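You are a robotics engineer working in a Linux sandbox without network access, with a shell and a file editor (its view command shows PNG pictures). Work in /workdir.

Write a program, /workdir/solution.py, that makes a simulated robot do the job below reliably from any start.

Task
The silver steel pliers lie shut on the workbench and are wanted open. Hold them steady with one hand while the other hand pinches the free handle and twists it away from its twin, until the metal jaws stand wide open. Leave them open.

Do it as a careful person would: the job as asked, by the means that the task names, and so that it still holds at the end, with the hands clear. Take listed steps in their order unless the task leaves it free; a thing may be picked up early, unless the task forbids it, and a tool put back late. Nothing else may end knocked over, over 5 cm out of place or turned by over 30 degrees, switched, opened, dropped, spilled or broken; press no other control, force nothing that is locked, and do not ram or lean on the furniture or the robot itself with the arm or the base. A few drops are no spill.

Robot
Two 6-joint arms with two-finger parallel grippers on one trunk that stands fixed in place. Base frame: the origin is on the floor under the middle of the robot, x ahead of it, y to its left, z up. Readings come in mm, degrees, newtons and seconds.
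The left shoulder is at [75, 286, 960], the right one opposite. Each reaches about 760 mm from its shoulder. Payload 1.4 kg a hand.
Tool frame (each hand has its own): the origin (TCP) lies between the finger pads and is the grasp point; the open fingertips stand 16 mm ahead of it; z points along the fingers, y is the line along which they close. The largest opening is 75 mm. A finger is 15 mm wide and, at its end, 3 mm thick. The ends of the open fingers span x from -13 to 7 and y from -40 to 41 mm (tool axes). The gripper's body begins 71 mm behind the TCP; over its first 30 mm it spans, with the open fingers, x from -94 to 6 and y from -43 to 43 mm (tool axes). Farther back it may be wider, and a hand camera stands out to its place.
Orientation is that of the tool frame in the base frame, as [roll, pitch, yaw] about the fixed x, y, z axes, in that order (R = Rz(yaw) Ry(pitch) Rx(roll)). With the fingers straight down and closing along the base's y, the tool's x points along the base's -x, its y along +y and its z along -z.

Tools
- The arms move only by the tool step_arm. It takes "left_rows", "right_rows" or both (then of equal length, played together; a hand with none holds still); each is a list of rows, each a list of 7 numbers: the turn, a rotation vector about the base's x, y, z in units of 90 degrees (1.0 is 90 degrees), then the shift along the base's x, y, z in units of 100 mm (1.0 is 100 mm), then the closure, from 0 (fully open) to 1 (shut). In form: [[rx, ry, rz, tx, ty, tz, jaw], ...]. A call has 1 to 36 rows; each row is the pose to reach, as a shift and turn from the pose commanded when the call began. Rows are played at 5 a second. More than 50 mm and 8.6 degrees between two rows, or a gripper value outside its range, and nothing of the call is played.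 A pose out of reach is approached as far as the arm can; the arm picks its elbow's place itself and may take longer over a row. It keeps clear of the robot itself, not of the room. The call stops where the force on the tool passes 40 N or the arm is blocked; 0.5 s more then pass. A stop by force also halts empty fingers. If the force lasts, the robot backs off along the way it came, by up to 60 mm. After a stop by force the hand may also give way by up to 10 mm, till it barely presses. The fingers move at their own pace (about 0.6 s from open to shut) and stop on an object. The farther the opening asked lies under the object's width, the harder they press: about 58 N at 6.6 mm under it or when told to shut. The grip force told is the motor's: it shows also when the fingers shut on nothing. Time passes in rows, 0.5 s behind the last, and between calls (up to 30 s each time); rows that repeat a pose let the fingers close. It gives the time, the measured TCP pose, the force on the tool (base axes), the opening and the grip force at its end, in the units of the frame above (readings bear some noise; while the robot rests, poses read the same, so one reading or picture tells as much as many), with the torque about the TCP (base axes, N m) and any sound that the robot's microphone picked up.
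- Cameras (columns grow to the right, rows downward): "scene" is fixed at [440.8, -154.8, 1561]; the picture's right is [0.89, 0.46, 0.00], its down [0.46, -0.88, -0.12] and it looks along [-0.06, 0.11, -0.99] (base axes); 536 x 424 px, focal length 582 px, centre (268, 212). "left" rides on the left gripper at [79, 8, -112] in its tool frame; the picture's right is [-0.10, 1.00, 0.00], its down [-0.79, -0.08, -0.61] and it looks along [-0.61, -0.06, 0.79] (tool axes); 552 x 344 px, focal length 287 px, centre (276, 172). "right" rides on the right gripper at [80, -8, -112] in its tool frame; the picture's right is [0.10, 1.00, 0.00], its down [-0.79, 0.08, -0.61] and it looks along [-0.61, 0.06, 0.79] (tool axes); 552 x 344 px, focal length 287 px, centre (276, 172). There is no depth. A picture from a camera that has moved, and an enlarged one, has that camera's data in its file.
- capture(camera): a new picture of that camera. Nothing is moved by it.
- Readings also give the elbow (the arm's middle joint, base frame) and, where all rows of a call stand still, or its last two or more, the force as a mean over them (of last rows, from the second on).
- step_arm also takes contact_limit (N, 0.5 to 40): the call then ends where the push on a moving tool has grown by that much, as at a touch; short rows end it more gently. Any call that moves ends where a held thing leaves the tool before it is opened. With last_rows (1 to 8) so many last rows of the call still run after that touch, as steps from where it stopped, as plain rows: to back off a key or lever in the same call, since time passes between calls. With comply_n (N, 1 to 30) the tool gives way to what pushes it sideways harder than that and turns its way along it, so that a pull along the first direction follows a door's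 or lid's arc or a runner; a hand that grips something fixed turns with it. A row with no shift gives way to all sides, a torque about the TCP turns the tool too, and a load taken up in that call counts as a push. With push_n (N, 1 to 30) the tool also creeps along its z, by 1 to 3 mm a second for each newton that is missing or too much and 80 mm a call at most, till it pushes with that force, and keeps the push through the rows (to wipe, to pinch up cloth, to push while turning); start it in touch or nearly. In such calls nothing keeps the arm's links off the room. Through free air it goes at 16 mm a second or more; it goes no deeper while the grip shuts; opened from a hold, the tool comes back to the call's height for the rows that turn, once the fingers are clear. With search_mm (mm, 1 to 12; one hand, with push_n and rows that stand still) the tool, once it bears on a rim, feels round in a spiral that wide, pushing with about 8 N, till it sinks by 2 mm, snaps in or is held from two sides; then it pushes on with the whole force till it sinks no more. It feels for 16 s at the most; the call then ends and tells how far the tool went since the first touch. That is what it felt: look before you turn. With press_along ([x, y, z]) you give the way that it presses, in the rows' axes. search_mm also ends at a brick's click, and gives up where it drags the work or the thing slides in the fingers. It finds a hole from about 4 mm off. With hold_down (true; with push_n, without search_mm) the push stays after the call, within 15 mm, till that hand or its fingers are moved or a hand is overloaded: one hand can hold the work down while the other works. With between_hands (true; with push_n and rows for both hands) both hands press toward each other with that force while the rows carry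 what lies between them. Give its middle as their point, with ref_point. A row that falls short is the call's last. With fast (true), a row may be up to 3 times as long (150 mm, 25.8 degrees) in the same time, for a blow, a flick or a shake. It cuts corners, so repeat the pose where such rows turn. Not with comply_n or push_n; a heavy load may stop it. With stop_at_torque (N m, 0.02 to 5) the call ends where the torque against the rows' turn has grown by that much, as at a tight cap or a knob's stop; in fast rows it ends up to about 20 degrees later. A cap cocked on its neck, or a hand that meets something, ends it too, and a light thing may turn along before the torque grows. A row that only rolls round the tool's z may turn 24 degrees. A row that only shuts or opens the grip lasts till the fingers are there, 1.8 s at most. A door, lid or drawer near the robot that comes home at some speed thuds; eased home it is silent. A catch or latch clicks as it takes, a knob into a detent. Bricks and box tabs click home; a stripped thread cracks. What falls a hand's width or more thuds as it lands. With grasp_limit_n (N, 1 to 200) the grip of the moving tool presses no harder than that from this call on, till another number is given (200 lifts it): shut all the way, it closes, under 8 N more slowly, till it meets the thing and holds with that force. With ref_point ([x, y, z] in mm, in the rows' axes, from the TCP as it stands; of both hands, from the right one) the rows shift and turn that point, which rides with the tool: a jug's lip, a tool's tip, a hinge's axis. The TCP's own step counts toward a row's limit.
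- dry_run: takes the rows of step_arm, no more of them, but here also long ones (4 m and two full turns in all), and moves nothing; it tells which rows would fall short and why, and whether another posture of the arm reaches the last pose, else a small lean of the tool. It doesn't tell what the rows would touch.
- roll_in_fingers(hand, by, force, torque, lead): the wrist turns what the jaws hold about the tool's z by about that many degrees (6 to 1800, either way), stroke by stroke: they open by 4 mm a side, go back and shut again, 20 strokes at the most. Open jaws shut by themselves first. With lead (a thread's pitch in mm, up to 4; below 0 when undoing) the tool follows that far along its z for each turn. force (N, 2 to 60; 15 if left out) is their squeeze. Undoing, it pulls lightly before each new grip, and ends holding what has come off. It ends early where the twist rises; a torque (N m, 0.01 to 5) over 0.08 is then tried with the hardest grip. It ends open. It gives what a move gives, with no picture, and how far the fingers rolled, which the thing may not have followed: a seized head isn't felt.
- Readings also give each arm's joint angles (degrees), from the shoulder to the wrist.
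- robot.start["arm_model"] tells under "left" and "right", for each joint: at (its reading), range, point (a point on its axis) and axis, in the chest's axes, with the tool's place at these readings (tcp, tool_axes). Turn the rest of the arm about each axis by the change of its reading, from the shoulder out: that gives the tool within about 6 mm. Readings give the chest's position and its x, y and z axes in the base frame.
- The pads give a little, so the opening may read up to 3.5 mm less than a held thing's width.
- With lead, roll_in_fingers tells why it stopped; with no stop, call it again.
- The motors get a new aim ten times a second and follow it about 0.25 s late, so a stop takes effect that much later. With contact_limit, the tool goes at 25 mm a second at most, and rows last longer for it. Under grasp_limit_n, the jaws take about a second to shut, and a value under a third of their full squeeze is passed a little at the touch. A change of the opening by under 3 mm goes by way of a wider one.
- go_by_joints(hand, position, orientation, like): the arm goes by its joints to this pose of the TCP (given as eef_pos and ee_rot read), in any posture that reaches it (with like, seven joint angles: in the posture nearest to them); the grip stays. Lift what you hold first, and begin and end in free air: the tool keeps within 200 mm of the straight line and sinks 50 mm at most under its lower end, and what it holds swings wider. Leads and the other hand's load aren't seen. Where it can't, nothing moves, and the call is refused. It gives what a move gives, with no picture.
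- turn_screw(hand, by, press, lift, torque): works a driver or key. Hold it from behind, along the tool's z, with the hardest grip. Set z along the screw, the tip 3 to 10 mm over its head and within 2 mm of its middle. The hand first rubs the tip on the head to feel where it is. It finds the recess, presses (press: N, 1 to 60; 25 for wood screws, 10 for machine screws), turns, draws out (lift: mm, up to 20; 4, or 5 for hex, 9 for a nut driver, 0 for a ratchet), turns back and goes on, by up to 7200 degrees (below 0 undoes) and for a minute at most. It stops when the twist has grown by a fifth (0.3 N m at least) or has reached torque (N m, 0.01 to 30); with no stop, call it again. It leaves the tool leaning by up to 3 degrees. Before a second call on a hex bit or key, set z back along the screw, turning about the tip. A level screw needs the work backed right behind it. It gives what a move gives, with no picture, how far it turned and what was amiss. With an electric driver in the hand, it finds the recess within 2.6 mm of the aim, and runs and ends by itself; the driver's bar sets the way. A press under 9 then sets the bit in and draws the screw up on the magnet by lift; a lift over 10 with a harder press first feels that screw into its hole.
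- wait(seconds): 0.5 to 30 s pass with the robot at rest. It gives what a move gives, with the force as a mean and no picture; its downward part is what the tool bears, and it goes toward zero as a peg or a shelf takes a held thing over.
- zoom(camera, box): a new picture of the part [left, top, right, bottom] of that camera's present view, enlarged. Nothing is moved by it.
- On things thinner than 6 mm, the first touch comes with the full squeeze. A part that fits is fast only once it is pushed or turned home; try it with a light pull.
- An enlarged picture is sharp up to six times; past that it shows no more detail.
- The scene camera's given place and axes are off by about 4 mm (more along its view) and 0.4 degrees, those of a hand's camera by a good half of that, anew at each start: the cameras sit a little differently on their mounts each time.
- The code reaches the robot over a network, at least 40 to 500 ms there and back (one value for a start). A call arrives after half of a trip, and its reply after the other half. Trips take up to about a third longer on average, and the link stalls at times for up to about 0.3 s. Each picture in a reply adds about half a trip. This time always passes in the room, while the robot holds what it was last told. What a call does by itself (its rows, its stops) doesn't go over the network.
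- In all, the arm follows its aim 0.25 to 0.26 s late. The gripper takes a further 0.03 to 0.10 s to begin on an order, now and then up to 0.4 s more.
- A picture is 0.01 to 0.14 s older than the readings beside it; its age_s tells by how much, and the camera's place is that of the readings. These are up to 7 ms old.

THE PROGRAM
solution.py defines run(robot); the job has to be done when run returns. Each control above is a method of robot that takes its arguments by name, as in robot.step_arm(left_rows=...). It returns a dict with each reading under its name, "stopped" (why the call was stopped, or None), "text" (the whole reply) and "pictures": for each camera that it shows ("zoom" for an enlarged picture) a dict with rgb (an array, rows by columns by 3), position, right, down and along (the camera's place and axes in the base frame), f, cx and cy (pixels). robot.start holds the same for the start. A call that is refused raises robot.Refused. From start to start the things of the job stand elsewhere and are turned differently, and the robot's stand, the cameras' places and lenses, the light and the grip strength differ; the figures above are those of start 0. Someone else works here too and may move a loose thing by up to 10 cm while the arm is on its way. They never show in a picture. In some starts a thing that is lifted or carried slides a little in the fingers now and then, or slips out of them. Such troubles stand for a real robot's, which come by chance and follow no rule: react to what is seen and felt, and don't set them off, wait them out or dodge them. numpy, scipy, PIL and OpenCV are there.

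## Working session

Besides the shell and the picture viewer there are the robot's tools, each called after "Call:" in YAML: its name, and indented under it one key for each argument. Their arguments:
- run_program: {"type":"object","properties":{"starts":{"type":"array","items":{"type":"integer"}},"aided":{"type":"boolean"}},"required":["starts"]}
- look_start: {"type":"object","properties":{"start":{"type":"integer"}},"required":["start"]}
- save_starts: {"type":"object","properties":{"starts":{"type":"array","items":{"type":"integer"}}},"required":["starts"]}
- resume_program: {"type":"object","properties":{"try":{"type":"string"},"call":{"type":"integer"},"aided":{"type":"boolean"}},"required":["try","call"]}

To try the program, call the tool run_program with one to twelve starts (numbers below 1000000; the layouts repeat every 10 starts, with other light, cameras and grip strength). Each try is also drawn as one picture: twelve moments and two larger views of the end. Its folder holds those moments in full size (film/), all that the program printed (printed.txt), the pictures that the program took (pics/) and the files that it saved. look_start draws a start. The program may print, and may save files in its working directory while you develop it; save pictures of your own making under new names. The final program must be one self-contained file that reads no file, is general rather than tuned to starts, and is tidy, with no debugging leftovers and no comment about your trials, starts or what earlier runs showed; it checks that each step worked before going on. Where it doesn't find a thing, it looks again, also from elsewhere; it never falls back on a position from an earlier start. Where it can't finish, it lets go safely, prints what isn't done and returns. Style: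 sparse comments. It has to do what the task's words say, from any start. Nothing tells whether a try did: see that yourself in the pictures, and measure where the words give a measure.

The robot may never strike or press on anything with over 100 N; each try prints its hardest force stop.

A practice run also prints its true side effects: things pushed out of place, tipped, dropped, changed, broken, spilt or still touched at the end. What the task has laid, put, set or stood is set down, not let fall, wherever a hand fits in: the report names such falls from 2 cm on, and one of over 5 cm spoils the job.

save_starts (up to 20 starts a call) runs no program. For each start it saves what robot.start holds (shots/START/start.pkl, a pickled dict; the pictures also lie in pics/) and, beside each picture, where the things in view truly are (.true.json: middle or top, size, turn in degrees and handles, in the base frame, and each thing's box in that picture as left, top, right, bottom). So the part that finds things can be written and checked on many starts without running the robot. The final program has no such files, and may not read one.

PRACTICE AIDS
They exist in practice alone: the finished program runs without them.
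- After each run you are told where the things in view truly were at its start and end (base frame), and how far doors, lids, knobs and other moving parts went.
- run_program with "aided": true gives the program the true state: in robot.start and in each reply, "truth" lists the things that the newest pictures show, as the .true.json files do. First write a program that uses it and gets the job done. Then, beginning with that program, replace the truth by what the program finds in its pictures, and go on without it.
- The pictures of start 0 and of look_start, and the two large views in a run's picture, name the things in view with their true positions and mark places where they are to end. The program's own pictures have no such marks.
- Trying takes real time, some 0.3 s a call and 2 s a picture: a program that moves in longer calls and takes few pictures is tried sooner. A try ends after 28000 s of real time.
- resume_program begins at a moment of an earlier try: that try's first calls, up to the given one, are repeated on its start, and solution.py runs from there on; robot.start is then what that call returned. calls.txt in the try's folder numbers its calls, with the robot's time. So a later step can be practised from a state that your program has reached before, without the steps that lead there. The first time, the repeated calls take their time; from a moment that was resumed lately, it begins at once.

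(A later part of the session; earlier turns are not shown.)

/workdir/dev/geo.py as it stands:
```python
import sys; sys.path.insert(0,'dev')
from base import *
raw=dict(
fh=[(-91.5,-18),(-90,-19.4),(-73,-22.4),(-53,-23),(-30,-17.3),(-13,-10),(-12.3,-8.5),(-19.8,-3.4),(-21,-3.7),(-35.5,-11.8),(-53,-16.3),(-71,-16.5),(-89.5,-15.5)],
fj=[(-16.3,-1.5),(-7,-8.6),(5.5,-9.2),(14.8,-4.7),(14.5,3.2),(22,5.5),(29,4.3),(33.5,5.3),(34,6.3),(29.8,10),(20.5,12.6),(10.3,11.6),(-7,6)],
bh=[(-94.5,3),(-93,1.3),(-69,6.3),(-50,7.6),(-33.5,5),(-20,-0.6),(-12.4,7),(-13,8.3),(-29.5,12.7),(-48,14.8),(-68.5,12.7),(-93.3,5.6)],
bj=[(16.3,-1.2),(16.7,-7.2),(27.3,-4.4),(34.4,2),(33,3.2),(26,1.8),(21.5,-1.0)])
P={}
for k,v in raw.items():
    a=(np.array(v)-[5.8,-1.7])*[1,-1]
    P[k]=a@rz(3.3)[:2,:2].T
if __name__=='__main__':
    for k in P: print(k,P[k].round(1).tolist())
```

```bash
cd /workdir; ls -la . dev runs; cat dev/base.py
```

```text
.:
total 36
drwxr-xr-x  7 agent agent 4096 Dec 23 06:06 .
drwxr-xr-x 22 root  root  4096 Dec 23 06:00 ..
drwxr-xr-x  2 agent agent 4096 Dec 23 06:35 dev
drwxr-xr-x  2 agent agent 4096 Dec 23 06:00 pics
drwxr-xr-x 19 agent agent 4096 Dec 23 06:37 runs
drwxr-xr-x 22 agent agent 4096 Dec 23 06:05 shots
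-rw-r--r--  1 agent agent 6097 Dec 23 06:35 solution.py
drwxr-xr-x  3 agent agent 4096 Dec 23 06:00 start0

dev:
total 25096
drwxr-xr-x 2 agent agent     4096 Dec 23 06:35 .
drwxr-xr-x 7 agent agent     4096 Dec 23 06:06 ..
-rw-r--r-- 1 agent agent     1124 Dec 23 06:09 am.py
-rw-r--r-- 1 agent agent     2216 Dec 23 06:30 ba.py
-rw-r--r-- 1 agent agent     5520 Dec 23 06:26 base.py
-rw-r--r-- 1 agent agent  1311422 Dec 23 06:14 c.png
-rw-r--r-- 1 agent agent      747 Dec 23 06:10 e1.py
-rw-r--r-- 1 agent agent      898 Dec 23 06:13 e2.py
-rw-r--r-- 1 agent agent     1092 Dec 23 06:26 e3.py
-rw-r--r-- 1 agent agent      862 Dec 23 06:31 e4.py
-rw-r--r-- 1 agent agent      577 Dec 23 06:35 e5.py
-rw-r--r-- 1 agent agent     3047 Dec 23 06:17 feas.py
-rw-r--r-- 1 agent agent   525655 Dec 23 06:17 feas0.pkl
-rw-r--r-- 1 agent agent 11202448 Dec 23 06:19 feas10.pkl
-rw-r--r-- 1 agent agent     1240 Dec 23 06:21 feas2.py
-rw-r--r-- 1 agent agent 10711517 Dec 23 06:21 feas20.pkl
-rw-r--r-- 1 agent agent      756 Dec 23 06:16 geo.py
-rw-r--r-- 1 agent agent  1837738 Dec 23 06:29 m.png
-rw-r--r-- 1 agent agent     3401 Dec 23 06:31 mid.py
-rw-r--r-- 1 agent agent      786 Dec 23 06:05 mont.py
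-rw-r--r-- 1 agent agent     1210 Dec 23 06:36 ol.txt
-rw-r--r-- 1 agent agent     2936 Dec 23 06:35 opt.py
-rw-r--r-- 1 agent agent     1248 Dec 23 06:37 or.txt
-rw-r--r-- 1 agent agent      878 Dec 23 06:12 rect.py
-rw-r--r-- 1 agent agent      268 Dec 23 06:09 t_ik.py
-rw-r--r-- 1 agent agent     1839 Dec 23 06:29 t_vis.py
-rw-r--r-- 1 agent agent     5991 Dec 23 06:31 vis.py

runs:
total 76
drwxr-xr-x 19 agent agent 4096 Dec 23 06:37 .
drwxr-xr-x  7 agent agent 4096 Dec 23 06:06 ..
drwxr-xr-x  3 agent agent 4096 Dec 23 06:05 002_start1
drwxr-xr-x  4 agent agent 4096 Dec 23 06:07 003_start0
drwxr-xr-x  4 agent agent 4096 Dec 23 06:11 004_start0
drwxr-xr-x  4 agent agent 4096 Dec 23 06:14 005_start0
drwxr-xr-x  4 agent agent 4096 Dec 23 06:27 006_start10
drwxr-xr-x  4 agent agent 4096 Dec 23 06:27 006_start11
drwxr-xr-x  4 agent agent 4096 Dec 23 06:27 006_start12
drwxr-xr-x  4 agent agent 4096 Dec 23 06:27 006_start13
drwxr-xr-x  4 agent agent 4096 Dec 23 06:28 006_start14
drwxr-xr-x  4 agent agent 4096 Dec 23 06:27 006_start15
drwxr-xr-x  4 agent agent 4096 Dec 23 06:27 006_start16
drwxr-xr-x  4 agent agent 4096 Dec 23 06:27 006_start17
drwxr-xr-x  4 agent agent 4096 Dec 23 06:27 006_start18
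drwxr-xr-x  4 agent agent 4096 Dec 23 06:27 006_start19
drwxr-xr-x  4 agent agent 4096 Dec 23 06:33 007_start0
drwxr-xr-x  4 agent agent 4096 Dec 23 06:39 008_start0
drwxr-xr-x  4 agent agent 4096 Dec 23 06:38 008_start1
import pickle, time
import cv2
import numpy as np
from scipy.spatial.transform import Rotation as Rot
np.set_printoptions(precision=1,suppress=True,linewidth=170)
HANDS=('left','right')
def rotv(v): return Rot.from_rotvec(v).as_matrix()
def rx(a): return rotv([np.radians(a),0,0])
def ry(a): return rotv([0,np.radians(a),0])
def rz(a): return rotv([0,0,np.radians(a)])
def logr(R): return Rot.from_matrix(R).as_rotvec()
DOWN=np.diag([-1.,1,-1])
def proj(c,p):
    d=np.array(p,float)-c['position']
    z=d@c['along']
    return np.stack([c['cx']+c['f']*(d@c['right'])/z,c['cy']+c['f']*(d@c['down'])/z],-1)
def truth(r):
    return {t['name']:t for t in r['truth']}
def ik(hand,p,R):
    """joint angles (j1,j2,j4,j5,j6,j7) and elbow, j5 point, wrist centre"""
    s=1 if hand=='left' else -1
    x,z=R[...,0],R[...,2]
    W=p-166.3*z-44*x
    d=W-np.array([60,300*s,960])
    az=np.arctan2(d[...,1],d[...,0])
    e=np.stack([np.cos(az),np.sin(az),0*az],-1); n=np.stack([-np.sin(az),np.cos(az),0*az],-1)
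    ze,zn,zz=(z*e).sum(-1),(z*n).sum(-1),z[...,2]
    pitch=np.arctan2(-zz,ze)
    r=np.hypot(d[...,0],d[...,1])-20-74*np.cos(pitch); h=d[...,2]+74*np.sin(pitch)
    L=np.hypot(r,h); a,b=264.,252.24
    A=np.arccos(np.clip((a*a+L*L-b*b)/(2*a*L),-1,1)); B=np.arccos(np.clip((a*a+b*b-L*L)/(2*a*b),-1,1))
    q2=np.pi/2-np.arctan2(h,r)-A
    q4=np.pi-B+np.radians(13.76)
    q5=pitch-(q2+q4-np.pi/2)
    up=np.stack([np.sin(pitch)*e[...,0],np.sin(pitch)*e[...,1],np.cos(pitch)],-1)
    q6=np.pi/2+np.arcsin(np.clip(zn,-1,1))*s
    q7=np.arctan2((np.cross(-up,x)*z).sum(-1),(-up*x).sum(-1))*(-s)
    return np.degrees(np.stack([-s*az,q2,q4,q5,q6,q7],-1)),L
class Bot:
    def __init__(s,robot):
        s.r=robot; s.last=robot.start; s.log=[]
        s.cmd={h:s.pose(h) for h in HANDS}; s.jaw={h:1-robot.start[h+'_width']/75 for h in HANDS}
    def pose(s,h):
        return np.array(s.last[h+'_eef_pos'],float),Rot.from_euler('xyz',s.last[h+'_ee_rot'],degrees=True).as_matrix()
    def move(s,goals,step=30,turn=7,hold=1,**kw):
        n=1
        for h,(p,R,j) in goals.items():
            p0,R0=s.cmd[h]
            n=max(n,int(np.ceil(np.linalg.norm(p-p0)/step)),int(np.ceil(np.degrees(np.linalg.norm(logr(R@R0.T)))/turn)))
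        parts=int(np.ceil(n/(36-hold))); m=int(np.ceil(n/parts))
        for k in range(parts):
            rows={};new={}
            for h,(p,R,j) in goals.items():
                p0,R0=s.cmd[h]; f=1/(parts-k)
                w=logr(R@R0.T)*f; t=(p-p0)*f
                j=s.jaw[h] if j is None else j
                s.jaw[h]=j
                rows[h+'_rows']=[[*map(float,w*a/(np.pi/2)),*map(float,t*a/100),float(np.clip(j,0,1))] for a in [min(1,(i+1)/m) for i in range(m+hold)]]
                new[h]=(p0+t,rotv(w)@R0)
            s.last=s.r.step_arm(**rows,**kw); s.cmd.update(new)
            if s.last['stopped']:
                print('STOP',s.last['stopped']); break
        return s.last
    def show(s,h,tag=''):
        p,R=s.pose(h);pc,Rc=s.cmd[h]
        print(tag,h,'t',s.last['time'],'p',p,'err',p-pc,np.degrees(logr(R@Rc.T)),'F',s.last[h+'_ft_force'],'w',s.last[h+'_width'],s.last[h+'_finger_force'],'q',s.last[h+'_joint angles'])
    def pic(s,cam,box=None,tag=''):
        c=s.r.capture(camera=cam)['pictures'][cam] if box is None else s.r.zoom(camera=cam,box=[int(round(b)) for b in box])['pictures']['zoom']
        s.log.append(dict(cam=cam,tag=tag,pic=c,state={k:v for k,v in s.last.items() if k not in('pictures','text')}))
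        return c
    def save(s): pickle.dump(s.log,open('log.pkl','wb'))
def fk(hand,q):
    s=1 if hand=='left' else -1
    A=rz(-s*q[0]); B=A@ry(q[1]); C=B@ry(q[2]-90); D=C@ry(q[3]); E=D@rz(s*(q[4]-90))
    R=E@rx(-s*q[5])@np.array([[0,0,1.],[0,1,0],[-1,0,0]])
    sh=np.array([60,300*s,960])+A@[20,0,0]; el=sh+B@[0,0,264]; j5=el+C@[245,0,60]; W=j5+D@[74,0,0]
    return W+R@[44,0,166.3],R
def travel(b,h,p,R,j=None,lift=0):
    q0=ik(h,*b.cmd[h])[0]; q1=ik(h,p,R)[0]
    n=int(np.abs(q1-q0).max()/4)+2
    while True:
        path=[fk(h,q0+(q1-q0)*a) for a in np.linspace(0,1,n+1)]
        if all(np.linalg.norm(a[0]-c[0])<35 and np.degrees(np.linalg.norm(logr(a[1]@c[1].T)))<8 for a,c in zip(path,path[1:])): break
        n+=2
    zlow=min(path[0][0][2],p[2])
    path=[(np.r_[a[:2],max(a[2],zlow)],c) for a,c in path[1:-1]]+[(p,R)]*3
    if j is not None: b.jaw[h]=j
    for i in range(0,len(path),36):
        p0,R0=b.cmd[h]; seg=path[i:i+36]
        b.last=b.r.step_arm(**{h+'_rows':[[*map(float,logr(c@R0.T)/(np.pi/2)),*map(float,(a-p0)/100),float(np.clip(b.jaw[h],0,1))] for a,c in seg]})
        b.cmd[h]=seg[-1]
        if b.last['stopped']: print('STOP',b.last['stopped']); break
CU=np.array([-98,-77,-57,-38.]);CV={1:np.array([10.2,13.3,14.4,10.6]),-1:-np.array([10.9,15.1,16,13.])}
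def grip(side,u,flip,th,ph,ps,w):
    v=np.interp(u,CU,CV[side]); t=np.degrees(np.arctan2(np.interp(u+6,CU,CV[side])-np.interp(u-6,CU,CV[side]),12))
    R=rz(t+ps+180*flip)@rx(ph)@DOWN@ry(th)
    tips=np.array([(x,y,16) for x in(-5,5.5) for y in(-w/2-3,w/2+3)])@R.T
    c=R@np.array([-3 if th>0 else 3 if th<0 else 0,0,14.])
    return np.array([u-c[0],v-c[1],-tips[:,2].min()]),R
def margin(hand,p,R):
    q,L=ik(hand,p,R)
    return np.min([(507-L)/2,86-np.abs(q[...,3]),86-np.abs(q[...,4]-90),116-np.abs(q[...,5])],0)
def true_pose(r):
    T=truth(r); pv=np.array(T['pliers handle']['pivot'],float); pv[2]=720
    return pv,rz(T['steel pliers']['yaw']+143.2)
PARK={h:(np.array([250,330*s,1000.]),DOWN) for h,s in (('left',1),('right',-1))}
```

```bash
cd /workdir; cat dev/vis.py; cat dev/mid.py
```

```text
TOP = 8.0
SHAPE = {
    'fixed': ([(-100.1, -10.4), (-98.8, -8.8), (-74.0, -12.2), (-54.9, -12.6), (-38.6, -9.0), (-26.6, -2.9)],
              [(-18.6, -11.2), (-34.4, -16.5), (-53.3, -19.6), (-73.3, -18.7), (-98.7, -12.8), (-100.1, -10.6)],
              [(10.6, 6.2), (21.6, 3.9), (28.9, -1.9)],
              [(27.4, -3.1), (20.5, -2.1), (16.2, 0.1), (10.5, -0.2)]),
    'free': ([(-26.9, 0.5), (-41.7, 7.5), (-59.8, 11.2), (-77.4, 10.4), (-96.6, 8.2), (-98.3, 10.4),
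              (-97.4, 11.9), (-80.0, 16.1), (-59.5, 17.9), (-37.2, 13.7), (-19.2, 7.3)],
             [(-18.1, 2.1), (-13.0, 6.2), (-0.7, 7.6)],
             [(9.1, -4.2), (16.7, -6.3), (23.6, -5.0)],
             [(28.7, -6.5), (24.6, -10.3), (15.5, -13.5), (6.6, -13.3), (-5.0, -10.3)])}


def edge_points():
    rows = []
    for half, lines in SHAPE.items():
        for line in lines:
            for a, b in zip(np.array(line), np.array(line[1:])):
                length = np.linalg.norm(b - a)
                n = max(2, round(length / 2))
                t = (b - a) / length
                rows += [[*(a + (b - a) * (i + .5) / n), t[1], -t[0], half == 'free'] for i in range(n)]
    return np.array(rows)


EDGE = edge_points()


def outline(angle):
    """Edge points and inward normals of the pliers' top faces, in their own frame."""
    p = np.c_[EDGE[:, :2], np.full(len(EDGE), TOP)]
    n = np.c_[EDGE[:, 2:4], np.zeros(len(EDGE))]
    free = EDGE[:, 4] > 0
    turn = rz(-angle).T
    p[free], n[free] = p[free] @ turn, n[free] @ turn
    return p, n


def steel(rgb, blur=0.8):
    """High where the picture is grey and bright, low on the reddish bench."""
    lin = cv2.GaussianBlur(np.log(rgb.astype(np.float32) + 10), (0, 0), blur)
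    return lin[..., 1] - 0.8 * lin[..., 0]


def sample(image, uv):
    uv = (uv - 0.5).astype(np.float32)
    return cv2.remap(image, uv[..., 0], uv[..., 1], cv2.INTER_LINEAR, borderMode=cv2.BORDER_CONSTANT, borderValue=np.nan)


def search(pic, feat, pose, span, yaws, angles, cell=1.2, keep=3):
    """Best placings of the outline in the plane of pose, within span of it."""
    t, R = pose
    reach = int(106 / cell)
    half = int(span / cell)
    g = np.arange(-half - reach, half + reach + 1) * cell
    U, V = np.meshgrid(g, g)
    world = t + np.stack([U, V, np.full_like(U, TOP)], -1) @ R.T
    top = sample(feat, proj(pic, world))
    top[(world - pic['position']) @ pic['along'] < 20] = np.nan
    gx, gy = (np.nan_to_num(cv2.Sobel(top, cv2.CV_32F, *d) / (8 * cell)) for d in ((1, 0), (0, 1)))
    size = np.hypot(gx, gy) + 0.02
    bins = 24
    maps = []
    for a in np.arange(bins) * 2 * np.pi / bins:
        m = np.maximum(gx * np.cos(a) + gy * np.sin(a), 0) / size
        maps.append(cv2.GaussianBlur(cv2.dilate((m * m).astype(np.float32), np.ones((3, 3))), (0, 0), 0.8))
    found = []
    side = 2 * half + 1
    for angle in angles:
        p0, n0 = outline(angle)
        for yaw in yaws:
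            p, n = p0[::2] @ rz(yaw).T, n0[::2] @ rz(yaw).T
            cells = np.round(p[:, :2] / cell).astype(int) + reach
            kinds = np.round(np.arctan2(n[:, 1], n[:, 0]) * bins / (2 * np.pi)).astype(int) % bins
            score = np.zeros((side, side), np.float32)
            for (i, j), k in zip(cells, kinds):
                score += maps[k][j:j + side, i:i + side]
            j, i = np.unravel_index(score.argmax(), score.shape)
            found.append((score[j, i] / len(p), (i - half) * cell, (j - half) * cell, yaw, angle))
    best = []
    for f in sorted(found, reverse=True):
        if len(best) < keep and all(np.hypot(f[1] - b[1], f[2] - b[2]) > 8 or abs(f[3] - b[3]) > 12 or abs(f[4] - b[4]) > 8 for b in best):
            best.append(f)
    return [((t + R @ [u, v, 0], R @ rz(yaw)), angle, s) for s, u, v, yaw, angle in best]


def refine(pic, feat, pose, angle, sigma):
    """Fits pose and opening to the picture's edges; sigma is how far each of the seven may stray."""
    t0, R0 = pose
    mid = np.array([-45, 0, TOP])

    def placed(x):
        R = R0 @ rotv(np.radians(x[3:6]))
        return t0 + R0 @ (mid + x[:3]) - R @ mid, R

    def pixels(x, inward=0, onward=0):
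        t, R = placed(x)
        p, n = outline(angle + x[6])
        return proj(pic, t + (p + inward * n + onward * np.cross(n, [0, 0, 1])) @ R.T)

    x = np.zeros(8)  # the last is how many pixels glare and blur widen the steel
    sigma = np.r_[sigma, 0.7]
    for reach in (3.0, 2.5, 2.0, 1.5, 1.2, 1.0, 1.0):
        uv = pixels(x)
        along = pixels(x, onward=1) - uv
        normal = np.c_[along[:, 1], -along[:, 0]] / np.linalg.norm(along, axis=1)[:, None]
        scale = ((pixels(x, inward=1) - uv) * normal).sum(1)
        normal *= np.sign(scale)[:, None]
        px = np.maximum(np.abs(scale), 1.2)
        s = np.arange(-reach - 1, reach + 1.01, 0.1)
        profile = sample(feat, uv[:, None] + normal[:, None] * (px[:, None] * s - x[7])[..., None])
        sums = np.cumsum(profile, 1)
        step = (sums[:, 20:] - 2 * sums[:, 10:-10] + sums[:, :-20]) / 10
        seen = np.isfinite(step).all(1)
        step, s = np.nan_to_num(step), s[10:-10] + 0.05
        k = (step * (1 - 0.15 * (s / reach) ** 2)).argmax(1)
        height = step[np.arange(len(k)), k]
        err = s[k] * px
        J = np.stack([((pixels(x + 0.1 * e) - uv) * normal).sum(1) / 0.1 for e in np.eye(8)], 1)
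        J[:, 7] = -1
        trust = seen * np.clip((height - 0.02) / 0.04, 0, 1) / (0.4 * px) ** 2
        d = np.zeros(8)
        for _ in range(5):
            w = trust / (1 + ((err - J @ d) / (0.5 * reach * px)) ** 2) ** 2
            H = J.T @ (J * w[:, None]) + np.diag(sigma ** -2.0)
            d = np.linalg.solve(H, J.T @ (w * err) - x / sigma ** 2)
        x += d
    good = seen & (height > 0.035) & (np.abs(err - J @ d) < 0.5 * px)
    return dict(pose=placed(x), angle=angle + x[6], good=good, seen=seen, std=np.sqrt(np.diag(np.linalg.inv(H))),
                res=(err - J @ d) / px, height=height, bias=x[7], px=px)
import itertools
def corners(xs,ys,zs): return np.array(list(itertools.product(xs,ys,zs)),float)
def hand_parts(w):
    f=np.array([(x,y,16-b) for b in (0,60) for x in (-5-.9*b,5.5+.07*b) for y in (w/2,w/2+3+.29*b)])
    return [f,f*[1,-1,1],corners((-94,12),(-45,45),(-82,-44))]
def masked(b,pic,cam):
    F=steel(pic['rgb']); m=np.zeros(F.shape,np.uint8)
    for h in HANDS:
        p,R=b.pose(h); parts=hand_parts(b.last[h+'_width'])
        if h!=cam: parts+=[corners((-74,-14),(-30,30),(-200,-80)),corners((-16,70),(-8,8),(-120,-110)),corners((68,96),(-20,20),(-130,-100))]
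        pad=corners(*[(-1,1)]*3)*(1.5 if h==cam else 4)
        for part in parts:
            w=p+(part[:,None]+pad).reshape(-1,3)@R.T
            w=w[(w-pic['position'])@pic['along']>10]
            if len(w)>2: cv2.fillConvexPoly(m,cv2.convexHull(np.clip(proj(pic,w),-2e4,2e4).astype(np.int32)),1)
    F[m>0]=np.nan
    return F
def look(b,h,pose,angle=0,span=35,turn=12,sa=.1,tag=''):
    pic=b.pic(h,tag=tag); F=masked(b,pic,h)
    c=search(pic,F,pose,span,range(-turn,turn+1,2),(angle,))
    f=max((refine(pic,F,p,a,[10,10,15,5,5,5,sa]) for p,a,_ in c),key=lambda f:f['good'].sum())
    b.log[-1]['fit']=f
    return f
def mul(A,B): return A[0]+A[1]@B[0],A[1]@B[1]
def inv(A): return -A[1].T@A[0],A[1].T
def settle(b,h,goal,j=None,tol=1.0,n=4,step=15,verbose=False):
    for i in range(n):
        p,R=b.pose(h);pc,Rc=b.cmd[h]
        e=goal[0]-p;w=logr(goal[1]@R.T)
        if verbose: print('   settle',e,np.degrees(w))
        if i and np.linalg.norm(e)<tol: break
        b.move({h:(pc+e,rotv(w)@Rc,j)},step=step,hold=2)
def rel(b,h,f,G):
    """hand's offset from grip G in the pliers' frame"""
    p,R=mul(inv(f['pose']),b.pose(h)); tip=p+R[:,2]*16-G[0]-G[1][:,2]*16
    return f"tip {tip} rot {np.degrees(logr(R@G[1].T))} good {f['good'].sum()}/{f['seen'].sum()} ang {f['angle']:.1f} F {b.last[h+'_ft_force']} w {b.last[h+'_width']} zread {b.pose(h)[0][2]:.1f} lag {b.pose(h)[0]-b.cmd[h][0]}"
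def tr(b):
    T=truth(b.last);p=T.get('steel pliers',{});h=T.get('pliers handle',{})
    return f"TRUE {p.get('centre')} yaw {p.get('yaw')} tilt {p.get('tilt')} z {p.get('foot_top_z')} open {h.get('now')} ax {h.get('axis')}"
def pinch(b,h,X,G,w=20,angle=0,depth=2,go=True):
    up=lambda X,d:(mul(X,G)[0]+[0,0,d],mul(X,G)[1])
    if go: travel(b,h,*up(X,45),1-w/75)
    f=look(b,h,X,angle); X=f['pose']; print(' hover',rel(b,h,f,G))
    for d in (28,14):
        settle(b,h,up(X,d),n=3)
        f=look(b,h,X,angle,10,4); X=f['pose']; print(' at',d,rel(b,h,f,G))
    for d in (12,6,0,-depth):
        settle(b,h,up(X,d),n=2 if d>0 else 1,step=4)
        f=look(b,h,X,angle,10,4); print(' at',d,rel(b,h,f,G))
    b.move({h:(*b.cmd[h],1)},hold=6)
    f=look(b,h,X,angle,10,8); print(' shut',rel(b,h,f,G),b.last[h+'_finger_force'],tr(b))
    return f['pose']
def carry(b,h,M,n=10,**kw):
    """moves the commanded pose by the world transforms M(a), a in 0..1"""
    p0,R0=b.cmd[h]; seg=[mul(M(min(1,i/n)),(p0,R0)) for i in range(1,n+3)]
    b.last=b.r.step_arm(**{h+'_rows':[[*map(float,logr(c@R0.T)/(np.pi/2)),*map(float,(a-p0)/100),float(np.clip(b.jaw[h],0,1))] for a,c in seg]},**kw)
    b.cmd[h]=seg[-1]
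    if b.last['stopped']: print('STOP',b.last['stopped'])
def about(c,axis,deg,shift=(0,0,0)):
    def M(a):
        R=rotv(np.array(axis,float)*np.radians(deg*a)); return c-R@c+np.array(shift)*a,R
    return M
```

```bash
cd /workdir; cat dev/feas.py; cat dev/opt.py; cat dev/e5.py; cat dev/e4.py
```

```text
import sys; sys.path.insert(0,'dev')
from geo import *
import itertools
def box(p,lo,hi):
    d=np.maximum(np.array(lo)-p,p-np.array(hi))
    return np.linalg.norm(np.maximum(d,0),axis=-1)+np.minimum(d.max(-1),0)
def sdf(p,w):
    x,y,z=p[...,0],np.abs(p[...,1]),p[...,2]; b=16-z
    fing=np.max([(-5-.9*b-x)/1.35,x-5.5-.07*b,w/2-y,(y-w/2-3-.29*b)/1.04,-b,b-62],0)
    cyl=np.maximum(np.hypot(x+44,y)-30,np.maximum(z+80,-200-z))
    return np.min([fing,box(p,(-94,-45,-82),(12,45,-44)),cyl,box(p,(-16,-10,-121),(70,10,-109)),np.linalg.norm(p-[82,0,-116],axis=-1)-24],0)
def hand_pts(w):
    pts=[]
    for b in (0,4,8,14,22,32,45,60):
        for x in np.linspace(-5-.9*b,5.5+.07*b,3+b//10):
            for y in (w/2,w/2+3+.29*b):
                pts+=[(x,y,16-b),(x,-y,16-b)]
    for x in np.linspace(-94,12,6):
        for y in np.linspace(-45,45,5):
            for z in(-82,-44): pts.append((x,y,z))
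    for z in (-100,-130,-160,-195):
        for a in np.arange(0,6.28,.785): pts.append((-44+30*np.cos(a),30*np.sin(a),z))
    for x in range(-10,80,15): pts+= [(x,-8,-115),(x,8,-115)]
    for d in np.vstack([np.eye(3),-np.eye(3),np.array(list(itertools.product((-1,1),repeat=3)))/1.73]): pts.append(np.array([82,0,-116])+24*d)
    return np.array(pts,float)
CU=np.array([-98,-77,-57,-38.]);CV={1:np.array([10.2,13.3,14.4,10.6]),-1:-np.array([10.9,15.1,16,13.])}
def grip(side,u,flip,th,ph,ps,w):
    v=np.interp(u,CU,CV[side]); t=np.degrees(np.arctan2(np.interp(u+6,CU,CV[side])-np.interp(u-6,CU,CV[side]),12))
    R=rz(t+ps+180*flip)@rx(ph)@DOWN@ry(th)
    tips=np.array([(x,y,16) for x in(-5,5.5) for y in(-w/2-3,w/2+3)])@R.T
    c=R@np.array([-3 if th>0 else 3 if th<0 else 0,0,14.])
    p=np.array([u-c[0],v-c[1],-tips[:,2].min()])
    return p,R
def outline(keys):
    o=[]
    for k in keys:
        a=P[k]
        for i in range(len(a)):
            b=a[(i+1)%len(a)];n=int(np.linalg.norm(b-a[i])/3)+1
            o+=[a[i]+(b-a[i])*j/n for j in range(n)]
    o=np.array(o); return np.c_[o,np.full(len(o),8.)]
def margin(hand,p,R):
    q,L=ik(hand,p,R)
    return np.min([(507-L)/2,86-np.abs(q[...,3]),86-np.abs(q[...,4]-90),116-np.abs(q[...,5])],0)
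W=20
if __name__=='__main__':
  for PH in (0,10,20):
    C={}
    for side in (1,-1):
        other=outline(['bh','bj','fj'] if side==1 else ['fh','bj','fj'])
        c=[]
        for a in itertools.product((-50,-60,-70,-80,-90),(0,1),range(-35,41,5),sorted({-PH,-PH//2,0,PH//2,PH}),(-10,0,10) if side==1 else (0,)):
            p,R=grip(side,*a,W)
            if sdf((other-p)@R,W).min()>2.5: c.append((a,p,R))
        C[side]=c
    hp=hand_pts(W)
    pp=np.array([c[1] for c in C[1]]);pR=np.array([c[2] for c in C[1]])
    hpp=np.array([c[1] for c in C[-1]]);hR=np.array([c[2] for c in C[-1]])
    wp=np.einsum('nij,kj->nki',pR,hp)+pp[:,None]
    clear=np.zeros((len(hpp),len(pp)))
    for i,(a,p,R) in enumerate(C[-1]):
        clear[i]=sdf(((wp-p)@R).astype(np.float32),7).min(1)
    print(PH,clear.shape,(clear>6).mean())
    pickle.dump((C,clear),open(f'dev/feas{PH}.pkl','wb'))
import sys; sys.path.insert(0,'dev')
from base import *
import feas
from feas import sdf,hand_pts,outline
from scipy.optimize import differential_evolution
def rx(a):
    c,s=np.cos(a*np.pi/180),np.sin(a*np.pi/180);return np.array([[1,0,0],[0,c,-s],[0,s,c]])
def ry(a):
    c,s=np.cos(a*np.pi/180),np.sin(a*np.pi/180);return np.array([[c,0,s],[0,1,0],[-s,0,c]])
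def rz(a):
    c,s=np.cos(a*np.pi/180),np.sin(a*np.pi/180);return np.array([[c,-s,0],[s,c,0],[0,0,1]])
def mul(A,B): return A[0]+A[1]@B[0],A[1]@B[1]
HP=hand_pts(24);HH=hand_pts(6); far=HP[:,2]<-25
ALL=outline(['bh','bj','fj','fh']);OH=outline(['fh','fj']);OP=outline(['bh','bj']);FREE=OH
def tang(side,u): return np.degrees(np.arctan2(np.interp(u+6,CU,CV[side])-np.interp(u-6,CU,CV[side]),12))
def hold(u,flip,th):
    R=rz(tang(-1,u)+180*flip)@DOWN@ry(th)
    z=min((R@[x,0,16])[2] for x in (-5,5.5)); c=R@[0,0,14.]
    return np.array([u-c[0],np.interp(u,CU,CV[-1])-c[1],-z]),R
def pull(u,flip,th,ph,deep):
    R=rz(tang(1,u))@rx(-ph)@rz(180*flip)@DOWN@ry(th)
    return np.array([u,np.interp(u,CU,CV[1]),4])-R@[-2,0,16-deep],R
def ev(x,hh,fh,fp,X0,full=False):
    uh,thh,up,thp,ph,yaw,roll,pitch,y,lift=x
    hp='left' if hh=='right' else 'right'
    GH=hold(uh,fh,thh);GP=pull(up,fp,thp,ph,11)
    R=rz(yaw)@rx(roll)@ry(pitch)
    pts=np.vstack([ALL,FREE@rz(-36).T]);pts[:,2]=0
    t=np.array([X0,y,0])-R@[-45,0,0]; t[2]=720+lift-(pts@R.T)[:,2].min()
    X=(t,R);Xo=(t,R@rz(-38))
    H=mul(X,GH);P0=mul(X,GP);P1=mul(Xo,GP)
    Rf=rz(yaw);Hf=mul((np.array([X0,y,720])-Rf@[-45,0,0],Rf),GH)
    m=dict(rh=margin(hh,*H),rp=min(margin(hp,*P0),margin(hp,*P1),margin(hp,P0[0]-P0[1][:,2]*35,P0[1])))
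    w0=HP@P0[1].T+P0[0];w1=HP@P1[1].T+P1[0];wh=HH@H[1].T+H[0]
    a=np.minimum(sdf((w0-H[0])@H[1],6),sdf((w1-H[0])@H[1],6));c=sdf((wh-P0[0])@P0[1],24)
    m['body']=min(a[far].min(),c[far].min());m['fing']=min(a.min(),c.min())+8
    m['mat']=min(w0[far,2].min(),w1[far,2].min(),wh[far,2].min())-720
    m['tipmat']=min(w0[:,2].min(),w1[:,2].min())-720+14
    m['pl']=14+min(sdf((OH-GH[0])@GH[1],20).min(),sdf((OP-GP[0])@GP[1],24).min())
    cam=GP[0]+GP[1]@[80,0,-112];d=np.array([-60,0,8])-cam
    m['elev']=np.degrees(np.arcsin(-d[2]/np.linalg.norm(d)))
    if full: return m,(t+R@[-25,0,4])[2]-724
    v=np.array(list(m.values()));return np.log(np.exp(-np.maximum(v,-100)/2.5).sum())*2.5+.1*lift+.05*abs(roll)
if __name__=='__main__':
    hh=sys.argv[1]
    for PH in (35,50):
      for fh in (0,1):
        for fp in (0,1):
            B=[(-88,-50),(-38,25),(-88,-45),(-45,45),(0,PH),(-180,180) if hh=='right' else (0,360),(-35,35),(-8,8),(-60,60),(5,20)]
            r=differential_evolution(ev,B,args=(hh,fh,fp,570),popsize=7,maxiter=90,polish=False,seed=1,tol=0,mutation=(.4,.9),recombination=.85)
            m,z=ev(r.x,hh,fh,fp,570,True)
            print(PH,hh,fh,fp,round(-r.fun),np.round(r.x).astype(int).tolist(),{k:int(v) for k,v in m.items()},int(z),flush=True)
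def run(robot):
    b=Bot(robot); out=[]
    b.move({h:(*PARK[h],None) for h in HANDS})
    q0=np.array([24,52,66,40,85,-10.])
    for h in HANDS:
        travel(b,h,*fk(h,q0),.7)
        seq=[.4*i for i in range(1,7)]+[2.4-.4*i for i in range(1,13)]+[-2.4+.4*i for i in range(1,7)]+[3,0,-3,0,0]
        for d in seq:
            q=q0+d*np.array([1,1,-1,-1,1,1])
            b.move({h:(*fk(h,q),None)},hold=1)
            out.append((h,q,ik(h,*b.pose(h))[0],b.last[h+'_joint angles'],b.last[h+'_ft_force']))
        travel(b,h,*PARK[h])
    pickle.dump(out,open('q.pkl','wb'))
def run(robot):
    b=Bot(robot); X=true_pose(robot.start); h='right'
    b.move({h:(*PARK[h],None) for h in HANDS})
    G=grip(1,-70,0,-20,0,0,20); print(margin(h,*mul(X,G)))
    X=pinch(b,h,X,G)
    carry(b,h,about(X[0],[0,0,1],-25,[0,0,2])); 
    f=look(b,h,mul(about(X[0],[0,0,1],-25)(1),X),0,20,12,10); print('twist',rel(b,h,f,G),tr(b))
    carry(b,h,about(X[0],[0,0,1],0,[0,0,20])); 
    f=look(b,h,mul(about(X[0],[0,0,1],0,[0,0,20])(1),f['pose']),0,20,12,10); print('lift',rel(b,h,f,G),tr(b))
    b.last=robot.wait(seconds=5)
    f=look(b,h,f['pose'],0,20,12,10); print('wait',rel(b,h,f,G),tr(b))
    carry(b,h,about(X[0],[0,0,1],-40,[-20,70,0]),15); print(tr(b))
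    carry(b,h,about(X[0],[0,0,1],0,[0,0,-21])); print(tr(b))
    b.move({h:(*b.cmd[h],1-18/75)},hold=4); print(tr(b))
    carry(b,h,about(X[0],[0,0,1],0,[0,0,60])); print(tr(b))
    b.save()
```

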